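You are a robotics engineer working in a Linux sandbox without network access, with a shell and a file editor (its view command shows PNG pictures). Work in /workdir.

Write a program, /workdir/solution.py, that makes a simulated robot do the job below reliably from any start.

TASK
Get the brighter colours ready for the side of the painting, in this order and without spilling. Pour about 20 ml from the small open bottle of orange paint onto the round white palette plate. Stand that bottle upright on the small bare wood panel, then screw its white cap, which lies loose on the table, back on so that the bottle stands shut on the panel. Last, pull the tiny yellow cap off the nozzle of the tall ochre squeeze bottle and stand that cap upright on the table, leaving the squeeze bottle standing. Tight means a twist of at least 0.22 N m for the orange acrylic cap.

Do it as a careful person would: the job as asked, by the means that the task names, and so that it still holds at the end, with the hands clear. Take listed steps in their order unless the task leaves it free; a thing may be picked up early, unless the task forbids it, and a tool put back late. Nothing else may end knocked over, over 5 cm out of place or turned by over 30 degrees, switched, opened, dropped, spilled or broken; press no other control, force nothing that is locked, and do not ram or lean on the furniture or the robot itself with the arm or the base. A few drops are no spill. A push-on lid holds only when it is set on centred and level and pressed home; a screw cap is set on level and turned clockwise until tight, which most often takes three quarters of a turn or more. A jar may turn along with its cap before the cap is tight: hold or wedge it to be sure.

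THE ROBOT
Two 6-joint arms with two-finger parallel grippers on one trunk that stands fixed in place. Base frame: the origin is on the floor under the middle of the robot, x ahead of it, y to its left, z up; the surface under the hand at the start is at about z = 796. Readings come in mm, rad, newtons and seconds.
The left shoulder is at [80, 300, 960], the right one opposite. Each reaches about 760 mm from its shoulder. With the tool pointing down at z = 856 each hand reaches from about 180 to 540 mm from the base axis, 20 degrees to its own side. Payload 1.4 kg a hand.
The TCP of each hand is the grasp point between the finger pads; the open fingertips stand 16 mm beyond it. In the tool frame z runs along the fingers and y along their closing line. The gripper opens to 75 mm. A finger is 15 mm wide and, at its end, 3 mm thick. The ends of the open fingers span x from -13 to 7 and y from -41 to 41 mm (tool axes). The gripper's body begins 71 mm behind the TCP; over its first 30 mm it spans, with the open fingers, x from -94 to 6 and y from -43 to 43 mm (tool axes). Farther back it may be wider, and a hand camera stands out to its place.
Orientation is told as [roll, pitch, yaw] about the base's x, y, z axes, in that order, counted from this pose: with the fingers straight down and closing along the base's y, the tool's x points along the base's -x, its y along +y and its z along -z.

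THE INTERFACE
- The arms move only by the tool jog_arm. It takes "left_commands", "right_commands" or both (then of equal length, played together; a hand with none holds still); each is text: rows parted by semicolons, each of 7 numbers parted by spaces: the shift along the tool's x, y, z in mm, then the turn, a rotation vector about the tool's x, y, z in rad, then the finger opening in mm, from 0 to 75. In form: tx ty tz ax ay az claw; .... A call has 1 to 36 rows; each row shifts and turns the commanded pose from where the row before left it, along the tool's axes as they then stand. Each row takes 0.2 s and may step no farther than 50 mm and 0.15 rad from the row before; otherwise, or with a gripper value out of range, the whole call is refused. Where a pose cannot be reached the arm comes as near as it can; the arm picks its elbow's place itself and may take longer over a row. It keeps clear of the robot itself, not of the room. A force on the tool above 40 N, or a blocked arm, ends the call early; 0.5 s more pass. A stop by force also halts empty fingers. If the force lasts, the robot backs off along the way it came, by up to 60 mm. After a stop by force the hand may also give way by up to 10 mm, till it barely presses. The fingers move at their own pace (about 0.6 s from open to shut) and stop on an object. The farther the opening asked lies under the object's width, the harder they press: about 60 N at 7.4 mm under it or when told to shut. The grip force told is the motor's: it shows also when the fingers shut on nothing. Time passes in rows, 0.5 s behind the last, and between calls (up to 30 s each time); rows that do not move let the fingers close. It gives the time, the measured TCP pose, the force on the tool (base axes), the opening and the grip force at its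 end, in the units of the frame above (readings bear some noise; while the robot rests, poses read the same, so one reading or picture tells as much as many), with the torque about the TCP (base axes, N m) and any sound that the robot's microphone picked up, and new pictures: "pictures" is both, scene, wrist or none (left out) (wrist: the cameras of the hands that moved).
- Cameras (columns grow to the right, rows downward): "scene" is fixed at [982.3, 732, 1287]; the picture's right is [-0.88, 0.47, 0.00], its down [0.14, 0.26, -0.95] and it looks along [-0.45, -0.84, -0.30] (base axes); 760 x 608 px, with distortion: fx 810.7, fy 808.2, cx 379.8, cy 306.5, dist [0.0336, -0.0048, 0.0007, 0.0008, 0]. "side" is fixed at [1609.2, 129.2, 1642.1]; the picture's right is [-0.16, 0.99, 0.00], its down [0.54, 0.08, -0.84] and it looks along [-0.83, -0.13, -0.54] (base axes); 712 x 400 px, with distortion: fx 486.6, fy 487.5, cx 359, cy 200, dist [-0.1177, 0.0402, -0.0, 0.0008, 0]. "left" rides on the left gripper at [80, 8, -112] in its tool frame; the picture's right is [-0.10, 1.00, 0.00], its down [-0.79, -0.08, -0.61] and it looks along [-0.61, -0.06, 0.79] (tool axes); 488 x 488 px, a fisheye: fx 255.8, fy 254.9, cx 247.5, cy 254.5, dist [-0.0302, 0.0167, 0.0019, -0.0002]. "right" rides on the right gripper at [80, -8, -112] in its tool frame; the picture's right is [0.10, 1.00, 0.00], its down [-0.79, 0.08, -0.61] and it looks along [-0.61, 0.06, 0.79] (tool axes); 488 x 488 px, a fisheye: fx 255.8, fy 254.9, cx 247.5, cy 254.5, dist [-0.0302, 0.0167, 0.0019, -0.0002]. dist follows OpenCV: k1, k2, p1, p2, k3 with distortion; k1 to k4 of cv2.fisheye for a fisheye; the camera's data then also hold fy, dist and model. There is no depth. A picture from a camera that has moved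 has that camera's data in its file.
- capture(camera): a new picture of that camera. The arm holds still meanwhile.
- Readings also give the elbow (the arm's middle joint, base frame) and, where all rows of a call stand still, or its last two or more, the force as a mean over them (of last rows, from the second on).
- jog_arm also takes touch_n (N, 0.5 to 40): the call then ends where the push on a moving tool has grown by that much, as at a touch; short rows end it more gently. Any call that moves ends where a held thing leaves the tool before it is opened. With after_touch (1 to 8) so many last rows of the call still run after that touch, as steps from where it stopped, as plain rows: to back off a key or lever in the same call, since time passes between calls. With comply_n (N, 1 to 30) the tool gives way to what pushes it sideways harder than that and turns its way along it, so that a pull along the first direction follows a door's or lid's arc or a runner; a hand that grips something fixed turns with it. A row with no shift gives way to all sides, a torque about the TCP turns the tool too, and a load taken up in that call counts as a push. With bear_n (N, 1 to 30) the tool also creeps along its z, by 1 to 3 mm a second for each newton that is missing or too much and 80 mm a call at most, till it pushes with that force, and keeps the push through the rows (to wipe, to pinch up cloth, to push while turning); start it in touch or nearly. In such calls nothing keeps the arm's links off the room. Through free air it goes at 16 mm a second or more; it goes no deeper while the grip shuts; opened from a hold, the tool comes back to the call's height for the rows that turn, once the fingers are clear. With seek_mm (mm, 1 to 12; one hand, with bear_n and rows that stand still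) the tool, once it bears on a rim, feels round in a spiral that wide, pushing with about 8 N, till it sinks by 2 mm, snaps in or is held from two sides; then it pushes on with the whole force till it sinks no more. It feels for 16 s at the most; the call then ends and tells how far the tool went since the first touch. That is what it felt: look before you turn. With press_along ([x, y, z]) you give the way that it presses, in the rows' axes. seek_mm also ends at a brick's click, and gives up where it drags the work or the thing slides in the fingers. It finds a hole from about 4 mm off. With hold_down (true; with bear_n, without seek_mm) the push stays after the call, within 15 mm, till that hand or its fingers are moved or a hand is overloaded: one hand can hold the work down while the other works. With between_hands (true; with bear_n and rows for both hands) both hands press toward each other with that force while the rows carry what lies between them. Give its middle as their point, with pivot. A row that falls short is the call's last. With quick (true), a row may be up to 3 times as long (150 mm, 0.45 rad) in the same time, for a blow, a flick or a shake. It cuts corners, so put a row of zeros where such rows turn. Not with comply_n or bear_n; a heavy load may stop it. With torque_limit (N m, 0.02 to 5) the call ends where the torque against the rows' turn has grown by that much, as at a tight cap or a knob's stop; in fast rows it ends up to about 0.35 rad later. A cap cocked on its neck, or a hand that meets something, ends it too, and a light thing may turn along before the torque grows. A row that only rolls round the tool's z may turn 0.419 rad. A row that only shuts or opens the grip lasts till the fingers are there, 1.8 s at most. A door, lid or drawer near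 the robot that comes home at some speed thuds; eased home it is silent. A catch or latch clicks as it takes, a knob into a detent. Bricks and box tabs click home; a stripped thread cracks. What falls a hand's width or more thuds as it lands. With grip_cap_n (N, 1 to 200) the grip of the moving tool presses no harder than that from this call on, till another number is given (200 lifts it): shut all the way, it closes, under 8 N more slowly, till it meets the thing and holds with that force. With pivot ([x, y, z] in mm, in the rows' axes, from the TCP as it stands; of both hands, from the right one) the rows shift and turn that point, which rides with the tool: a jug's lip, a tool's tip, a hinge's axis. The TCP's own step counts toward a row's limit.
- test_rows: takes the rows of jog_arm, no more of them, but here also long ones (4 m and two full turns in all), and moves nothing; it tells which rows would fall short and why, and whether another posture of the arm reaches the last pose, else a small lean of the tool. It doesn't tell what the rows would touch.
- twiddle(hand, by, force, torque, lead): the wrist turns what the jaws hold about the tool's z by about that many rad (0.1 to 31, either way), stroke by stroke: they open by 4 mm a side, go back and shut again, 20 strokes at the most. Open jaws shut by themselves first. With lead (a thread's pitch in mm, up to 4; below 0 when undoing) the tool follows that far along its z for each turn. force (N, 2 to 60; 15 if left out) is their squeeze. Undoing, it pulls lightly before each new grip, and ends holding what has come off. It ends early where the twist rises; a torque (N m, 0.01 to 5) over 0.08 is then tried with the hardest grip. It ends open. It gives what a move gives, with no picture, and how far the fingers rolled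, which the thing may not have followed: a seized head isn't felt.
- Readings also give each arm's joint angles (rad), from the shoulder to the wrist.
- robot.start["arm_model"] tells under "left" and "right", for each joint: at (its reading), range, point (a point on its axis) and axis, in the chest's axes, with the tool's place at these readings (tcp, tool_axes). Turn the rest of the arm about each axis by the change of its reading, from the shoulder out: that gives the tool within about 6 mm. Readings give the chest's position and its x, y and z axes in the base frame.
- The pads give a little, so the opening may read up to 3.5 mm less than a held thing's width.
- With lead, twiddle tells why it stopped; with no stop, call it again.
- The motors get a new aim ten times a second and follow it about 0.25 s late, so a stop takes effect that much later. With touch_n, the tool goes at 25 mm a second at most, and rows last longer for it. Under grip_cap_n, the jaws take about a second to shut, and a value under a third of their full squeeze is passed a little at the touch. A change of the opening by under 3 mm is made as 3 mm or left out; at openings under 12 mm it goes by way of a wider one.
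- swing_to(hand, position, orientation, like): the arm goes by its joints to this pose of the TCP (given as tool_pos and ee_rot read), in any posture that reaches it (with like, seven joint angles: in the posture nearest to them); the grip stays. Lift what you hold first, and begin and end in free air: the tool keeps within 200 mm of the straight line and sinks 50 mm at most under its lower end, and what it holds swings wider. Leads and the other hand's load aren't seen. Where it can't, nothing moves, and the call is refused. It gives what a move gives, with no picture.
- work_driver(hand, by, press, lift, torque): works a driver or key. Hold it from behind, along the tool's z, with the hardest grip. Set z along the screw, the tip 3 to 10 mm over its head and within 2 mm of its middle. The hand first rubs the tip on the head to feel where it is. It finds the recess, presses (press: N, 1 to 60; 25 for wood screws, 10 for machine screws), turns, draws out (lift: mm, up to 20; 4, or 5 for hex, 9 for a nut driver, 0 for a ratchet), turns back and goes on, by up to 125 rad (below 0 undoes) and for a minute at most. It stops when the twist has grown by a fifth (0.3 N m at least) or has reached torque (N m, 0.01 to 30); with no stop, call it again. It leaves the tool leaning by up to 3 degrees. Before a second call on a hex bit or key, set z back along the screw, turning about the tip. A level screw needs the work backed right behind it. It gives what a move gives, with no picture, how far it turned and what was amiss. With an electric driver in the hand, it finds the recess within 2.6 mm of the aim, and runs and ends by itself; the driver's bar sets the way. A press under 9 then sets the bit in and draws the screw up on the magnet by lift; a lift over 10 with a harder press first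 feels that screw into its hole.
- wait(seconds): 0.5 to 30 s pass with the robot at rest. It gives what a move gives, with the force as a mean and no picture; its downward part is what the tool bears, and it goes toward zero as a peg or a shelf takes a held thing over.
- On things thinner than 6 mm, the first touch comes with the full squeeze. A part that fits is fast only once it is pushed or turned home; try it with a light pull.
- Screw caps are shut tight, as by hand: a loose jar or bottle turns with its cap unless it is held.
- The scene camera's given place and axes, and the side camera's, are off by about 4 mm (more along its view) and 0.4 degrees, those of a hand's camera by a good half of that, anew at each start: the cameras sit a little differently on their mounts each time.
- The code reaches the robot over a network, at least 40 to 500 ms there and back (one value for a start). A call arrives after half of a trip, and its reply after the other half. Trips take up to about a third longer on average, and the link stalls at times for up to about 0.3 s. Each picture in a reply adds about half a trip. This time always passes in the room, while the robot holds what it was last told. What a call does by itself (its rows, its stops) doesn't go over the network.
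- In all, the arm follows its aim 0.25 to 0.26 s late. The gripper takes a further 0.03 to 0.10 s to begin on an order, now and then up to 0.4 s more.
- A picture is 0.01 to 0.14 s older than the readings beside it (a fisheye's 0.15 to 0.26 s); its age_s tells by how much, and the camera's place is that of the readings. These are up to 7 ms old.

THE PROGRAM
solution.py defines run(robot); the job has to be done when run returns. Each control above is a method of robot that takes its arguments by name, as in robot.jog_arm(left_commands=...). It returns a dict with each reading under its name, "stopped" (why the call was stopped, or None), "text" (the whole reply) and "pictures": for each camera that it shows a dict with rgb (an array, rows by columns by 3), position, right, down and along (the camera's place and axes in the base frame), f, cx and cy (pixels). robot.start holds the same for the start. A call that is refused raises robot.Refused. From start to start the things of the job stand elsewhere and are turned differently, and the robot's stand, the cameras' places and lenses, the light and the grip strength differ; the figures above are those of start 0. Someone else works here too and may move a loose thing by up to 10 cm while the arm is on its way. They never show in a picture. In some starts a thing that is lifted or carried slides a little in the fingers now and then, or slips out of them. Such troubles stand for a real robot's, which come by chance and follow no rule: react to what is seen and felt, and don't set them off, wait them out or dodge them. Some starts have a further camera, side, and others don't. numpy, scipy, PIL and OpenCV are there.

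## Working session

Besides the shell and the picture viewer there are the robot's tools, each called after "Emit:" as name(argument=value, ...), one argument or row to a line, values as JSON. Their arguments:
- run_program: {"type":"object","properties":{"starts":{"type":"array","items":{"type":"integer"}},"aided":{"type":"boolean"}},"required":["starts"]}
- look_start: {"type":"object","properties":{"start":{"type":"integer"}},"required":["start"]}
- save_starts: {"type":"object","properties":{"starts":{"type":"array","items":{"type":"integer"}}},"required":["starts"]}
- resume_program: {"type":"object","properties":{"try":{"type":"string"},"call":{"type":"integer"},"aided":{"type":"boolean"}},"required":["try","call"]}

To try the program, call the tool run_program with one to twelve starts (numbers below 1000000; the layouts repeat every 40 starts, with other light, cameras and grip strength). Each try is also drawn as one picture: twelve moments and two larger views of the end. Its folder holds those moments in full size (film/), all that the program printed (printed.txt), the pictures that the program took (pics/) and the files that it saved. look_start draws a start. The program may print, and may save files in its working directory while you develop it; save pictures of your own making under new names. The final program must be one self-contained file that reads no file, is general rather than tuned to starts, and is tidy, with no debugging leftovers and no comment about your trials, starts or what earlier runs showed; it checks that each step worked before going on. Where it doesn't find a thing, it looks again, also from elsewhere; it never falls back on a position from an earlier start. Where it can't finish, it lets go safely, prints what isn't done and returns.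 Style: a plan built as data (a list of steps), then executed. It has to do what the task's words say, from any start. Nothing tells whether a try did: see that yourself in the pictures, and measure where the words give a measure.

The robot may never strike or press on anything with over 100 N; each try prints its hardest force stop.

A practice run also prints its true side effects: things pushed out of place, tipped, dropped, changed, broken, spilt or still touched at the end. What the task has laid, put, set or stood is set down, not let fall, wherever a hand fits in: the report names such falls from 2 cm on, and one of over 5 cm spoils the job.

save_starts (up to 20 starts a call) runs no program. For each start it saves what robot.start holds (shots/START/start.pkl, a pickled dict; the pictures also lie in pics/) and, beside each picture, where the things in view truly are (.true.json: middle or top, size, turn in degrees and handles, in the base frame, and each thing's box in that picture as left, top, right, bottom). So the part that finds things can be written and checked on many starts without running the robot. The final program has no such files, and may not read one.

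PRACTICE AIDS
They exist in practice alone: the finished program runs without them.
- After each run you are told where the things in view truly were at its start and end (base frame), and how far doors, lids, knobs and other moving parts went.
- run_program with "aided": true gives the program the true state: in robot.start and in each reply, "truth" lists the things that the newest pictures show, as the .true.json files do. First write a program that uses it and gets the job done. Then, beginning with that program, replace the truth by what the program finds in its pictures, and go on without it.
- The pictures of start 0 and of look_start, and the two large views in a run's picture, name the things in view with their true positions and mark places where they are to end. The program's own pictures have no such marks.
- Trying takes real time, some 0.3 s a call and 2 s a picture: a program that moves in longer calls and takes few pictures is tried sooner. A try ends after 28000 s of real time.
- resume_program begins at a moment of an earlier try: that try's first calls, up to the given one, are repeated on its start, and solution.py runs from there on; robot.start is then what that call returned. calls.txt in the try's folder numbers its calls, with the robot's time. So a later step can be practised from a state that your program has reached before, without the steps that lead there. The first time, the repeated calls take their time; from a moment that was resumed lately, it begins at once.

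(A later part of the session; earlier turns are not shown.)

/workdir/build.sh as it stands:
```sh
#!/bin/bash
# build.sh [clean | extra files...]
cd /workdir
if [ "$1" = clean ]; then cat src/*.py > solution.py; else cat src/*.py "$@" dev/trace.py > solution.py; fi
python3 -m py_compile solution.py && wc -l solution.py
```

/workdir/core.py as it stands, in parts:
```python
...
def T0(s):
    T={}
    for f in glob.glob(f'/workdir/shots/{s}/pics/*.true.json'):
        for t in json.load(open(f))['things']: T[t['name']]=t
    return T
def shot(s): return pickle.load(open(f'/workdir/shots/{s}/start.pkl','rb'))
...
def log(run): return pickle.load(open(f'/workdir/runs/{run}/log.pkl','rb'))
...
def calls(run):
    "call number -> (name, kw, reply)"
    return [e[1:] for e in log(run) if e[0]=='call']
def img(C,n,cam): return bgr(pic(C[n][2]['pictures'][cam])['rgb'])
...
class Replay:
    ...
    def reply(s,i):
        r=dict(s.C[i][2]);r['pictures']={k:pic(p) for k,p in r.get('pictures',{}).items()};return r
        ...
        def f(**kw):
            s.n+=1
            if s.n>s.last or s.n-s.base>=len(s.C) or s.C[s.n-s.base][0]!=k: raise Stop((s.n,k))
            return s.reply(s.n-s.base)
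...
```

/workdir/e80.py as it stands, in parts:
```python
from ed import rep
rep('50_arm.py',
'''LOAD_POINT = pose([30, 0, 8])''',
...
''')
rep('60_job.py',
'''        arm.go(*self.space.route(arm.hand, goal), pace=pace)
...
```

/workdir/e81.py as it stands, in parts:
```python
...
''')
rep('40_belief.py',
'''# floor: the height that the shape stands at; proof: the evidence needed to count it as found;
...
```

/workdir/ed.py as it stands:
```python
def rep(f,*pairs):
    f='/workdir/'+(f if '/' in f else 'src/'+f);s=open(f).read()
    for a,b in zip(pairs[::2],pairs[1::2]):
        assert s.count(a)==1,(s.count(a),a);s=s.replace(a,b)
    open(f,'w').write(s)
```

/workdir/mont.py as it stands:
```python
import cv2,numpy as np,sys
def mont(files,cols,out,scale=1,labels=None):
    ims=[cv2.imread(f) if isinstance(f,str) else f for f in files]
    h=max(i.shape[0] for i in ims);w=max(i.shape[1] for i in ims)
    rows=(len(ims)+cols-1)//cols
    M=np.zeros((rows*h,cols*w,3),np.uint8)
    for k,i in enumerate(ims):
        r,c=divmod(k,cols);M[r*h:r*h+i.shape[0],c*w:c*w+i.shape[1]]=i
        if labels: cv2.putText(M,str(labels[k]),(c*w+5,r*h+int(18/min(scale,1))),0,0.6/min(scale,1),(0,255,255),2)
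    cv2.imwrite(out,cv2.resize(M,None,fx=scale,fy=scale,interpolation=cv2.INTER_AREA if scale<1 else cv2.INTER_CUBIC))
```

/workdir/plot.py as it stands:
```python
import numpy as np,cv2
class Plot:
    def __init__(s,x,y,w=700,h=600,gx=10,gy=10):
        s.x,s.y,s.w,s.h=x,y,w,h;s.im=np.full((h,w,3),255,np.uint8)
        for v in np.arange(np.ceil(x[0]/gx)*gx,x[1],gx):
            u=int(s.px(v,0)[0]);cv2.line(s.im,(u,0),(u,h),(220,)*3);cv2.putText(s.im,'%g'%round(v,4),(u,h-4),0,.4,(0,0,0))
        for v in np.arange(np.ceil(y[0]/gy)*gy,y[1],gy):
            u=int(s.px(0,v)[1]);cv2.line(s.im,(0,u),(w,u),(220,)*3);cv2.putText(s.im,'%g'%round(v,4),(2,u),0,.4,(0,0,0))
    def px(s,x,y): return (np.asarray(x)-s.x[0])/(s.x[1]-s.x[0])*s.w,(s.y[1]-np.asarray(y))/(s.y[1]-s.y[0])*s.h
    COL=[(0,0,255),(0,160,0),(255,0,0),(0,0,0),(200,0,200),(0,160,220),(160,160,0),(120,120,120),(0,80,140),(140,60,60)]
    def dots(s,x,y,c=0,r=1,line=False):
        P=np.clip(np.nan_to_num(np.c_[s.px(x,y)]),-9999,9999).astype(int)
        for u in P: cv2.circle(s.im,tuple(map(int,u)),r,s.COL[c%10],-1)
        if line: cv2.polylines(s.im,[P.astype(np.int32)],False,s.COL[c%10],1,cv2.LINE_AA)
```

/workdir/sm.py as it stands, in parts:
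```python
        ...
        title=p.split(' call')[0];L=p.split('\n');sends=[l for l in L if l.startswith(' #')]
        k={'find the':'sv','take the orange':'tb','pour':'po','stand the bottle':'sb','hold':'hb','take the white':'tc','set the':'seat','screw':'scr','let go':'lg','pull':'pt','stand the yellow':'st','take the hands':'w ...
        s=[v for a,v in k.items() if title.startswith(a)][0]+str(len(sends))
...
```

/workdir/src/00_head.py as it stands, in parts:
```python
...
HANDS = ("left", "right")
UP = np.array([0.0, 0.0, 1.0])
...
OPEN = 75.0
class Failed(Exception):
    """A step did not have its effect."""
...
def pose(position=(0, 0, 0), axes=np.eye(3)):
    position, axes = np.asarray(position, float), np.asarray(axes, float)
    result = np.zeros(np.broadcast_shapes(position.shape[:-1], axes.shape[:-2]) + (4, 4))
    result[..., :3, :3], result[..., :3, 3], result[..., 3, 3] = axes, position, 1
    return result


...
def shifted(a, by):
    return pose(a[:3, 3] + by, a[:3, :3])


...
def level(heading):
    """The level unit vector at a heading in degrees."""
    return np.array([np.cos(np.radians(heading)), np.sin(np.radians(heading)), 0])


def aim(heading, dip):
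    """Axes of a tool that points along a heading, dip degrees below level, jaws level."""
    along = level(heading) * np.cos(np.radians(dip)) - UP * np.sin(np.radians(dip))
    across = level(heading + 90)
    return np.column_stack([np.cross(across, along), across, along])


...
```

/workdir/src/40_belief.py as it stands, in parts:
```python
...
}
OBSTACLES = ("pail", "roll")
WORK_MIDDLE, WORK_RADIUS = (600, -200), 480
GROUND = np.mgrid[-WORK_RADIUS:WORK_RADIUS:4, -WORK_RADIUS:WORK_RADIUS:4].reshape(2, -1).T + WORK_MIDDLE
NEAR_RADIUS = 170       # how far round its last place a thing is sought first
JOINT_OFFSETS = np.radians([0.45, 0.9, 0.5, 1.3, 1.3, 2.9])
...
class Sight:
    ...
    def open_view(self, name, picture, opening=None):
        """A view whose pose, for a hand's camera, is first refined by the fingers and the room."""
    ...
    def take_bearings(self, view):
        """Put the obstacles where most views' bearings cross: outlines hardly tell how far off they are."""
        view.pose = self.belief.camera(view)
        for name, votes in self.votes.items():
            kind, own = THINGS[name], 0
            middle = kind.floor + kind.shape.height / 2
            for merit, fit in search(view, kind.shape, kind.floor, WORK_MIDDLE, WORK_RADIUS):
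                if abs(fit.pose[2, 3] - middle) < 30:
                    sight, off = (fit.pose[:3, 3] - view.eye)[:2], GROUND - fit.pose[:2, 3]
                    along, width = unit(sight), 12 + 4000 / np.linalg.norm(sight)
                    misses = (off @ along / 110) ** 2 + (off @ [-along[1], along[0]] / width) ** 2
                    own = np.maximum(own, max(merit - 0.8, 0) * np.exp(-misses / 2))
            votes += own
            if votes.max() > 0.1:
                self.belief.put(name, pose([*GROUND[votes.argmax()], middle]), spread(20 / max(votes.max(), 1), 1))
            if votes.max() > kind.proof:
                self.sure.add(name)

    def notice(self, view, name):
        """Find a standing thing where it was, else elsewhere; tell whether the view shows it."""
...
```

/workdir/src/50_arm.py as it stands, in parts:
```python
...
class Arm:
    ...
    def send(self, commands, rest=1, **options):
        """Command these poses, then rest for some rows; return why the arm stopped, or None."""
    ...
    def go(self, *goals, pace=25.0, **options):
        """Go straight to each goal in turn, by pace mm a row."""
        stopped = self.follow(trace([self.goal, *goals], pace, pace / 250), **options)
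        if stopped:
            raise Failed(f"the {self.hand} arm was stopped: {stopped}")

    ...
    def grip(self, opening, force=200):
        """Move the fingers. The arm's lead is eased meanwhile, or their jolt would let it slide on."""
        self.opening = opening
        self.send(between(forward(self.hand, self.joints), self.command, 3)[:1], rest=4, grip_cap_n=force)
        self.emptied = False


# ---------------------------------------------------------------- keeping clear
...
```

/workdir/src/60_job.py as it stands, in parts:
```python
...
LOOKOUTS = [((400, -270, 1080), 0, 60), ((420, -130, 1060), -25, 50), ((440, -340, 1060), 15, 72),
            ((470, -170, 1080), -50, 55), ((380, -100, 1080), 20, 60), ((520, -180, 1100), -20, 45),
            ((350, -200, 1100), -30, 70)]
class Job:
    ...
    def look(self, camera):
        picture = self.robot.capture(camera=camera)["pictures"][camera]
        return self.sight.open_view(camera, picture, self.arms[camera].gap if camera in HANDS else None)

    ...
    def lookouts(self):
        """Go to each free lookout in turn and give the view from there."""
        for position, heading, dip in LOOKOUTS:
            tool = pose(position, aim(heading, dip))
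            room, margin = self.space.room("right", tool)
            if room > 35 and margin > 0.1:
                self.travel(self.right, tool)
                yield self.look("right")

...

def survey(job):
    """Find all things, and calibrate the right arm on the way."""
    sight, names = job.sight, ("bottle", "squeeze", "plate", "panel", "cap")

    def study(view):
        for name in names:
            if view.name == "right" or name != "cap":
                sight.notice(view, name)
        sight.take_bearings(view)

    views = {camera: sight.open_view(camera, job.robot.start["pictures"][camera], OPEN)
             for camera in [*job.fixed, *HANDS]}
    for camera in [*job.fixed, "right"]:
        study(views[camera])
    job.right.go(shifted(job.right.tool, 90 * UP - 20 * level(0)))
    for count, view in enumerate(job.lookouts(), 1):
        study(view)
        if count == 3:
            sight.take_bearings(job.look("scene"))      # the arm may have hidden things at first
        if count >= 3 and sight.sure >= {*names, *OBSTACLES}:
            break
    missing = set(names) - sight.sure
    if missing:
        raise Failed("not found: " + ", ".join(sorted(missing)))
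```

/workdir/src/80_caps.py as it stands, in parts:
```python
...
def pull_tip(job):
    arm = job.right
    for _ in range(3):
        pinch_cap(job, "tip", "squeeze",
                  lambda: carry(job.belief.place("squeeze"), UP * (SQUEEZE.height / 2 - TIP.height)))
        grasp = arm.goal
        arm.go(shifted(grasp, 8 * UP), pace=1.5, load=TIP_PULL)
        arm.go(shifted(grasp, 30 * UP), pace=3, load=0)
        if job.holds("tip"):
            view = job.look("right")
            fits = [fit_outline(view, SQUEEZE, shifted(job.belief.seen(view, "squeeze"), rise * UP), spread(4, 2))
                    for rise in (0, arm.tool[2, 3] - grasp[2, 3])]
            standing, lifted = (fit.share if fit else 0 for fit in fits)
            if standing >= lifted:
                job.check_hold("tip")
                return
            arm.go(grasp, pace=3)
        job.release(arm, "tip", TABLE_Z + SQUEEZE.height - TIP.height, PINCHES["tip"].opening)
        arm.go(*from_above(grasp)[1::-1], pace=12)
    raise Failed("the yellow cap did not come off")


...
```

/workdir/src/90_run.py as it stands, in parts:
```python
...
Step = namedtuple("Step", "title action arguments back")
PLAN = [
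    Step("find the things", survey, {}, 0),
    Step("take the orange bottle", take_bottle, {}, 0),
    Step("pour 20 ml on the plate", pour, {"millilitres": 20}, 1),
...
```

```bash
cd /workdir; cat > e82.py <<'E'
from ed import rep
rep('40_belief.py',
'''GROUND = np.mgrid[-WORK_RADIUS:WORK_RADIUS:4, -WORK_RADIUS:WORK_RADIUS:4].reshape(2, -1).T + WORK_MIDDLE
''',
'''GROUND = np.mgrid[340:1080:4, -680:280:4].reshape(2, -1).T      # where obstacles may stand
''',
'''                if abs(fit.pose[2, 3] - middle) < 30:
''',
'''                if abs(fit.pose[2, 3] - middle) < 30 and fit.pose[0, 3] > GROUND[0, 0]:    # else it is an arm
''')
rep('60_job.py',
'''        """Go to each free lookout in turn and give the view from there."""
        for position, heading, dip in LOOKOUTS:
            tool = pose(position, aim(heading, dip))
            room, margin = self.space.room("right", tool)
            if room > 35 and margin > 0.1:
''',
'''        """Go to each free lookout in turn, or else to the freest, and give the view from there."""
        tools = np.array([pose(position, aim(heading, dip)) for position, heading, dip in LOOKOUTS])
        for index, tool in enumerate(tools):
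            room, margin = self.space.room("right", tools)
            room[margin < 0.1] = -np.inf
            if room[index] >= min(35, room.max()):
''',
'''def survey(job):
    """Find all things, and calibrate the right arm on the way."""
    sight, names = job.sight, ("bottle", "squeeze", "plate", "panel", "cap")

    def study(view):
        for name in names:
            if view.name == "right" or name != "cap":
                sight.notice(view, name)
        sight.take_bearings(view)

    views = {camera: sight.open_view(camera, job.robot.start["pictures"][camera], OPEN)
             for camera in [*job.fixed, *HANDS]}
    for camera in [*job.fixed, "right"]:
        study(views[camera])
    job.right.go(shifted(job.right.tool, 90 * UP - 20 * level(0)))
    for count, view in enumerate(job.lookouts(), 1):
        study(view)
        if count == 3:
            sight.take_bearings(job.look("scene"))      # the arm may have hidden things at first
        if count >= 3 and sight.sure >= {*names, *OBSTACLES}:
            break
    missing = set(names) - sight.sure
    if missing:
        raise Failed("not found: " + ", ".join(sorted(missing)))
''',
'''def study(job, view):
    for name in WORKPIECES:
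        if view.name == "right" or name != "cap":      # the white cap is too small for the fixed cameras
            job.sight.notice(view, name)
    job.sight.take_bearings(view)


def glance(job):
    """Learn from the first pictures where the things roughly are, and raise the right hand over them."""
    views = {camera: job.sight.open_view(camera, job.robot.start["pictures"][camera], OPEN)
             for camera in [*job.fixed, *HANDS]}
    for camera in [*job.fixed, "right"]:
        study(job, views[camera])
    job.right.go(shifted(job.right.tool, 90 * UP - 20 * level(0)))


def survey(job):
    """Find all things from the lookouts, and calibrate the right arm on the way."""
    for count, view in enumerate(job.lookouts(), 1):
        study(job, view)
        if count == 3:
            job.sight.take_bearings(job.look("scene"))      # the arm may have hidden things at first
        if count >= 3 and job.sight.sure >= {*WORKPIECES, *OBSTACLES}:
            break
    missing = set(WORKPIECES) - job.sight.sure
    if missing:
        raise Failed("not found: " + ", ".join(sorted(missing)))
''')
rep('40_belief.py','''OBSTACLES = ("pail", "roll")
''','''WORKPIECES, OBSTACLES = ("bottle", "squeeze", "plate", "panel", "cap"), ("pail", "roll")
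''')
rep('90_run.py','''    Step("find the things", survey, {}, 0),
''','''    Step("take a first look", glance, {}, 0),
    Step("find the things", survey, {}, 0),
''')
E
python3 e82.py; sed -i "s/k={'find the':'sv',/k={'take a first':'sv0:','find the':'sv',/" sm.py; cat dev/noside.py
python3 - <<'E'
import sys;sys.path.insert(0,'/workdir')
from core import *
for n in ('paper towel roll','palette plate','orange acrylic cap','orange acrylic bottle','yellow paint squeeze bottle','bare wood panel'):
    a=np.array([T0(s)[n]['centre'][:2] for s in range(40) if n in T0(s)]);print(n,a.min(0),a.max(0))
a=np.array([shot(s)['right_tool_pos'] for s in range(40)]);print(a.min(0),a.max(0));a=np.array([shot(s)['left_tool_pos'] for s in range(40)]);print(a.min(0),a.max(0))
E
awk '/^== pull/,/^-- err/' runs/031_start415/trace.txt | grep -v "room share\|right right\|left left" | cut -c1-170 | sed 's/cmd-q.*off/off/' | head -60
```

```text
_jinit=Job.__init__
def _jinit2(s,r): _jinit(s,r);s.fixed=["scene"]
Job.__init__=_jinit2
paper towel roll [ 387. -463.] [ 691. -363.]
palette plate [ 598. -500.] [ 800. -152.]
orange acrylic cap [ 440. -410.] [ 500. -200.]
orange acrylic bottle [ 332. -144.] [730.  70.]
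yellow paint squeeze bottle [ 488. -417.] [ 655. -155.]
bare wood panel [ 426. -292.] [ 570. -174.]
[ 388.4 -302.8  882.7] [ 399.5 -221.5  885.6]
[392.7 297.2 884.5] [399.2 303.2 892.8]
== pull the yellow cap off call 179
   notice #180 right squeeze no []
   fuse #181 scene squeeze share 0.88 n 129 [-2.8 -2.8 -1.2 -0.8  0.5 -0. ] 
   fuse #182 scene bottle share 0.79 n 103 [-6.  -4.6 -2.5 -1.6 -0.1 -0. ] 
   fuse #182 scene squeeze share 0.88 n 129 [-2.9 -2.8 -1.2 -1.   0.6 -0.1] 
   route [[537.0, -393.0, 1084.0]]
 #183 r t 319.0 tcp [ 537.5 -394.2 1085. ] off [-0.3  1.  -0.8 -0.  -0.2 -0.1]
   fuse #184 right squeeze share 0.82 n 108 [ 4.  -2.9 -2.2 -1.  -0.7  0.1] 
 #185 r t 321.3 tcp [ 564.7 -395.  1042.7] off [-0.2  1.4  0.5 -0.2 -0.3 -0.2]
   fuse #186 right squeeze share 0.83 n 114 [ 1.3  3.4 -2.2 -0.7 -0.6  0.1] 
 #187 r t 323.3 tcp [ 572.4 -394.8 1019. ] off [ 0.1  1.3  0.2 -0.2 -0.2  0.2]
   fuse #188 right squeeze share 0.80 n 112 [-1.3  0.4 -0.7 -1.2 -2.   0.3] 
 #189 r t 325.3 tcp [ 572.5 -392.2 1017.4] off [-0.1 -1.2  1.8  0.  -0.2  0. ]
 #190 r t 326.8 tcp [ 572.3 -393.2 1017.3] off [ 0.2 -0.2  1.9 -0.1 -0.3  0.1]
 #191 r t 328.3 tcp [ 572.9 -394.1 1018.7] off [-0.4  0.7  0.5  0.1  0.1  0. ]
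   fuse #192 right squeeze share 0.82 n 115 [-0.1 -1.5  0.3 -1.1 -1.7  0.1] 
 #193 r t 330.5 tcp [ 572.9 -393.5 1018.4] cmd-q [ 0.2 -0.1 -0.1  0.1 -0.4  0. ] gap 11.3 F [-5.3, 1.3, -2.2] M [-0.05, -0.08, -0.03] {'grip_cap_n': 15} 
 #194 r t 332.2 tcp [ 572.9 -393.3 1018.5] cmd-q [ 0.  -0.  -0.   0.  -0.1 -0. ] gap 31.6 F [-1.5, 0.6, -1.5] M [0.01, -0.04, 0.0] {'grip_cap_n': 200} 
 #195 r t 334.7 tcp [ 538.8 -394.7 1080.2] off [-1.3  1.2  4.  -0.1 -0.5 -0. ]
   fuse #196 right squeeze share 0.80 n 106 [ 0.2 -5.1  1.8 -1.9 -1.2  0.5] 
   fuse #197 scene bottle share 0.79 n 103 [-6.4 -5.1 -2.6 -1.7  0.  -0. ] 
   fuse #197 scene squeeze share 0.89 n 130 [-1.9 -1.7 -0.6 -0.4  0.4 -0. ] 
   route [[539.0, -383.0, 1084.0]]
 #198 r t 337.1 tcp [ 539.  -385.3 1080.4] off [-0.4  2.   3.9 -0.4 -0.6 -0.3]
   fuse #199 right squeeze share 0.88 n 116 [ 2.  -0.6 -1.7 -1.9  0.1 -0. ] 
 #200 r t 339.5 tcp [ 564.  -392.  1043.5] off [ 0.7  1.5 -0.3 -0.2 -0.3 -0. ]
   fuse #201 right squeeze share 0.92 n 127 [ 0.6 -0.7 -1.7 -1.6 -0.6  0.1] 
 #202 r t 341.4 tcp [ 572.5 -393.4 1017.9] off [ 0.1  0.8  1.4 -0.3 -0.1  0.1]
   fuse #203 right squeeze share 0.84 n 118 [ 0.   1.  -1.2 -2.1 -0.6  0.2] 
 #204 r t 343.6 tcp [ 573.3 -392.5 1016.8] cmd-q [ 0.   0.  -0.   0.1 -0.5  0.1] gap 9.0 F [-8.9, 1.0, -0.4] M [0.01, -0.05, 0.0] {'grip_cap_n': 15} 
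 #205 r t 345.4 tcp [ 573.5 -392.9 1017.3] cmd-q [ 0.1  0.  -0.   0.1 -0.3  0.1] gap 31.6 F [1.7, -0.3, 0.1] M [-0.01, 0.01, -0.02] {'grip_cap_n': 200} 
 #206 r t 347.9 tcp [ 539.5 -384.1 1080. ] off [-0.7  0.6  4.2 -0.6 -0.6 -0.2]
   fuse #207 right squeeze share 0.86 n 113 [ 2.4 -0.8 -0.  -1.7 -0.4  0. ] 
   fuse #208 scene bottle share 0.76 n 100 [-7.6 -6.6 -3.6 -2.1  0.5 -0. ] 
   fuse #208 scene squeeze share 0.90 n 131 [-2.  -1.6 -0.6 -0.7  0.8 -0.1] 
   route [[538.0, -405.0, 1083.0]]
 #209 r t 350.9 tcp [ 538.4 -405.8 1083.3] off [-0.8  1.   0.2 -0.1 -0.7  0.4
   fuse #210 right squeeze share 0.94 n 112 [-1.5  0.3 -0.5  0.7 -1.5  0.2] 
 #211 r t 353.3 tcp [ 563.  -398.1 1040.7] off [ 0.5  0.2  1.8 -0.3 -0.2 -0.3]
   fuse #212 right squeeze share 0.86 n 106 [ 0.1  1.3 -2.  -0.5 -0.6  0. ] 
 #213 r t 355.3 tcp [ 571.  -397.2 1018.2] off [ 0.2  1.2  0.1 -0.3 -0.1  0. ]
   fuse #214 right squeeze share 0.88 n 113 [-1.7  0.4  0.3 -0.8 -0.8  0.1] 
 #215 r t 357.2 tcp [ 571.4 -396.1 1015.9] off [-0.3  0.   2.5 -0.  -0.   0.1]
 #216 r t 358.8 tcp [ 570.7 -395.1 1020.4] off [ 0.4 -1.  -2.1 -0.1 -0.3 -0.2
 #217 r t 360.3 tcp [ 571.3 -395.6 1018.7] off [-0.2 -0.5 -0.3 -0.2 -0.1  0.1]
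   fuse #218 right squeeze share 0.82 n 106 [-0.5 -0.5  0.8 -0.5 -0.5 -0. ] 
 #219 r t 362.4 tcp [ 571.1 -396.  1018.4] cmd-q [ 0.1 -0.   0.1 -0.1 -0.  -0.1] gap 10.9 F [0.8, -1.1, -2.0] M [-0.05, -0.07, -0.07] {'grip_cap_n': 15} 
   put tip [ 577.7 -394.2 1006.7] ('right',)
 #220 r t 364.6 tcp [ 579.4 -398.1 1045.2] off [ -8.3   2.  -18.8   1.    3.7  
 #221 r t 367.1 tcp [ 571.  -396.  1047.1] off [ 0.1 -0.1  1.3 -0.   0.  -0.3]
   fuse #223 right tip share 0.81 n 24 [ 9.1  3.3 -0.7 -0.5 -0.9  0. ] 
-- err  | 57s l[ 0.2  0.3  0.3  1.  -0.1 -0.9] r[ 0.  -0.3  0.2  1.9  1.   4.1]
```

```bash
cd /workdir; cat > t76.py <<'E'
from core import *
C=calls('031_start415')
ims=[]
for n in (192,203,218,222,223,226):
    if 'right' not in C[n][2].get('pictures',{}): continue
    im=img(C,n,'right')[150:290,180:320];im=cv2.resize(im,None,fx=3,fy=3,interpolation=cv2.INTER_CUBIC)
    cv2.putText(im,str(n),(5,20),0,.7,(0,255,0),2);ims.append(im)
ims+=[0*ims[0]]*(6-len(ims))
cv2.imwrite('v/a.png',np.vstack([np.hstack(ims[i:i+3]) for i in (0,3)]))
E
python3 t76.py; for d in runs/028_* runs/030_* runs/031_*; do echo -n "${d:14:3}:"; awk '/^== pull/,/^-- err/' $d/trace.txt | grep "grip_cap_n': 15" | sed 's/.*gap \([0-9.]*\).*/\1/' | tr '\n' ' '; awk '/^== pull/,/^-- err/' $d/trace.txt | grep "right tip" | head -1 | sed 's/.*\[//' | cut -c1-14 | tr '\n' ' '; echo -n "| "; done
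```

```text
320:12.8 12.2 8.8  8.   3.1 -2.9 | 321:8.6  3.7 -3.   0.2 | 325:8.7 9.1 | 327:8.3 13.9 -3.3 -4.2 | 329:11.5 8.6  5.6  0.6  0.6 | 330:8.8  6.5  0.4 -0.4 | 332:8.8 | 333:11.5 11.2  5.3 -2.5 -1.5 | 337:9.0  8.2  0.2 -1.4 | 338:12.8 12.2 11.1 10.3 -0.8 -1.7 | 339:9.0 9.0  4.2  0.2  1.1 | 344:8.6 10.9  2.1 -2.1  0.9 | 364:10.5  3.2 -0.5 -0.5 | 368:8.6 12.2 9.0  2.9  0.5  1.1 | 374:10.5  6.7 -2.4 -0.7 | 376:8.5  6.9 -2.1 -1.1 | 380:9.8 11.  -0.7 -3.9 | 381:| 382:9.0 12.1 -1.2 -4.6 | 383:9.0 | 384:8.9  1.  -4.2  1.2 | 385:11.3 10.9  6.7  2.2 -1.8 | 387:10.8  7.1 -2.2 -1.2 | 388:| 381:9.0  5.2 -2.6 -1.2 | 388:9.0 11.5 -1.1 -3.3 | 401:8.8  0.9 -1.8  1.  | 402:8.7 11.  -2.5 -4.2 | 406:11.4 10.9  5.2 -0.7 -0.5 | 407:10.8 10.2 -4.  -2.2 | 410:8.8  5.8 -1.9 -0.8 | 411:8.8  3.8 -2.3  1.2 | 413:9.0 12.3 -3.  -3.5 | 415:11.3 9.0 10.9  9.1  3.3 -0.7 | 421:11.5 10.8 13.6 -2.9 -4.1 | 428:11.5 8.8  5.9 -1.3 -1.9 | 
```

View /workdir/v/a.png

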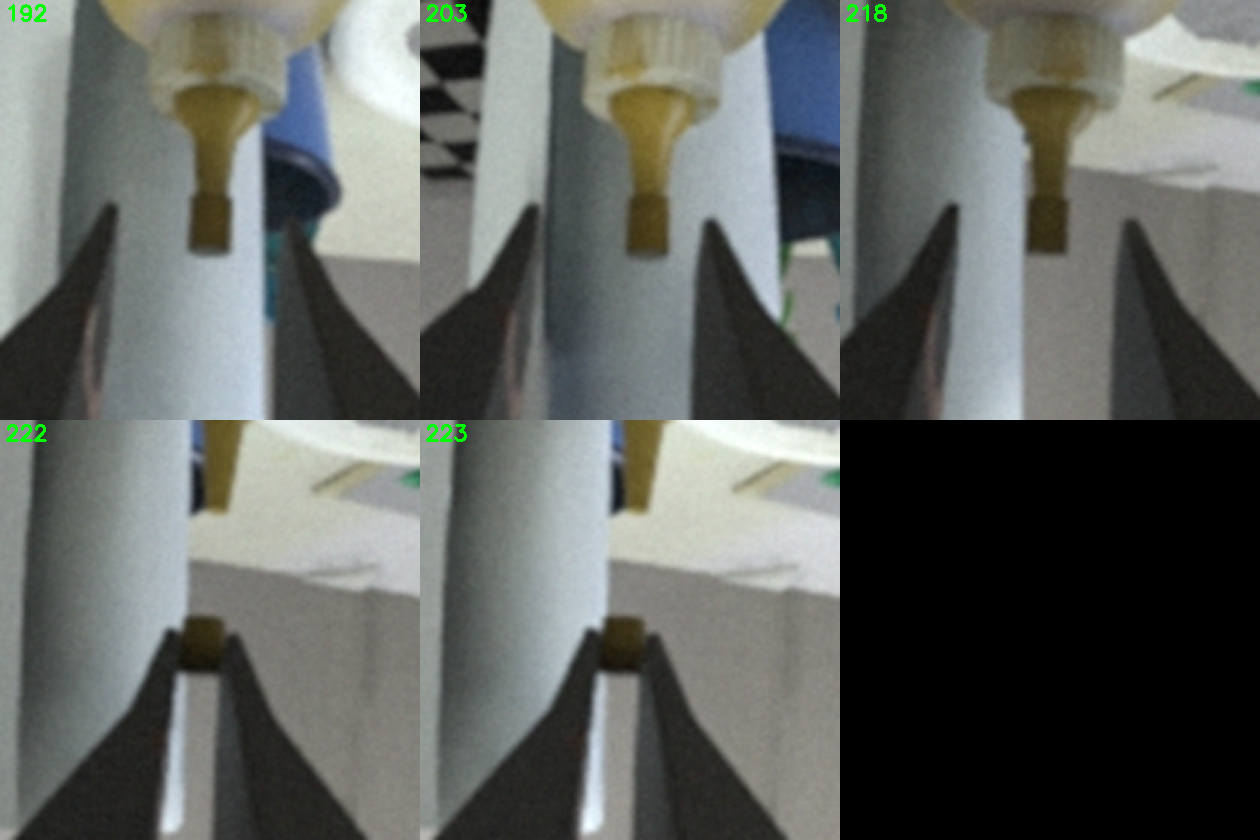

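```bash
cd /workdir; cat > t77.py <<'E'
from core import *
import glob
for d in sorted(glob.glob('runs/03[01]_*/log.pkl')):
    C=calls(d.split('/')[1]);o=[]
    for i,(k,kw,r) in enumerate(C[:-1]):
        if k=='jog_arm' and kw.get('grip_cap_n') in (15,30,45,50):
            h='left' if 'left_commands' in kw else 'right';g=r[h+'_finger_gap'];g2=C[i+1][2].get(h+'_finger_gap',-1)
            if abs(g-g2)>.6 or kw['grip_cap_n']==15:o.append('%d:%.1f(%.0fN)>%.1f'%(kw['grip_cap_n'],g,r[h+'_grip_force'],g2))
    print(d[5:17],*o)
E
python3 t77.py
```

```text
030_start364 45:47.0(42N)>-1.0 15:10.5(0N)>8.5
030_start368 45:47.0(43N)>-1.0 15:8.6(20N)>31.7 15:12.2(0N)>32.0 15:9.0(14N)>8.6
030_start374 45:47.0(46N)>-1.0 15:10.5(0N)>8.5
030_start376 45:46.1(50N)>-1.0 15:8.5(31N)>8.5
030_start380 45:47.0(45N)>-1.0 15:9.8(0N)>8.9
030_start381 45:47.3(44N)>-1.0 50:0.3(0N)>42.3
030_start382 45:46.1(43N)>-1.0 15:9.0(9N)>8.4
030_start383 45:47.3(40N)>-1.0 15:9.0(10N)>8.8
030_start384 45:47.3(41N)>-1.0 15:8.9(8N)>8.4
030_start385 45:47.2(41N)>-1.0 15:11.3(0N)>32.0 15:10.9(0N)>8.6
030_start387 45:47.5(41N)>-1.0 15:10.8(1N)>8.6
030_start388 45:47.0(43N)>3.5 45:47.0(43N)>-1.0
031_start381 45:47.3(44N)>-1.0 15:9.0(12N)>9.0
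031_start388 45:46.0(43N)>-1.0 15:9.0(10N)>9.0
031_start401 45:46.1(43N)>-1.0 15:8.8(10N)>8.8
031_start402 45:47.3(43N)>-1.0 15:8.7(19N)>8.7
031_start406 45:47.5(43N)>-1.0 15:11.4(0N)>31.9 15:10.9(0N)>8.8
031_start407 45:46.8(44N)>0.0 45:46.0(44N)>-1.0 15:10.8(0N)>8.4
031_start410 45:47.5(42N)>-1.0 15:8.8(14N)>8.8
031_start411 45:46.8(44N)>-1.0 15:8.8(11N)>8.8
031_start413 45:47.1(46N)>-1.0 15:9.0(8N)>8.5
031_start415 45:46.8(41N)>-1.0 15:11.3(0N)>31.6 15:9.0(20N)>31.6 15:10.9(0N)>8.6
031_start421 45:47.1(44N)>-1.0 15:11.5(0N)>31.9 15:10.8(0N)>8.7
031_start428 45:46.5(43N)>-1.0 15:11.5(0N)>31.8 15:8.8(15N)>8.8
```

```bash
cd /workdir; cat > e83.py <<'E'
from ed import rep
rep('50_arm.py',
'''        self.emptied = False

''',
'''        for _ in range(3):
            if opening == 0 and self.gap > 1.5 and self.reply[self.hand + "_grip_force"] < force / 3:
                self.send([self.command], rest=2)       # they are still on their way
        self.emptied = False

''')
E
python3 e83.py; sed -n '/def grip/,/emptied = False/p' src/50_arm.py; ./build.sh; python3 -c "import solution"
```

```text
    def grip(self, opening, force=200):
        """Move the fingers. The arm's lead is eased meanwhile, or their jolt would let it slide on."""
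        self.opening = opening
        self.send(between(forward(self.hand, self.joints), self.command, 3)[:1], rest=4, grip_cap_n=force)
        for _ in range(3):
            if opening == 0 and self.gap > 1.5 and self.reply[self.hand + "_grip_force"] < force / 3:
                self.send([self.command], rest=2)       # they are still on their way
        self.emptied = False
1941 solution.py
```

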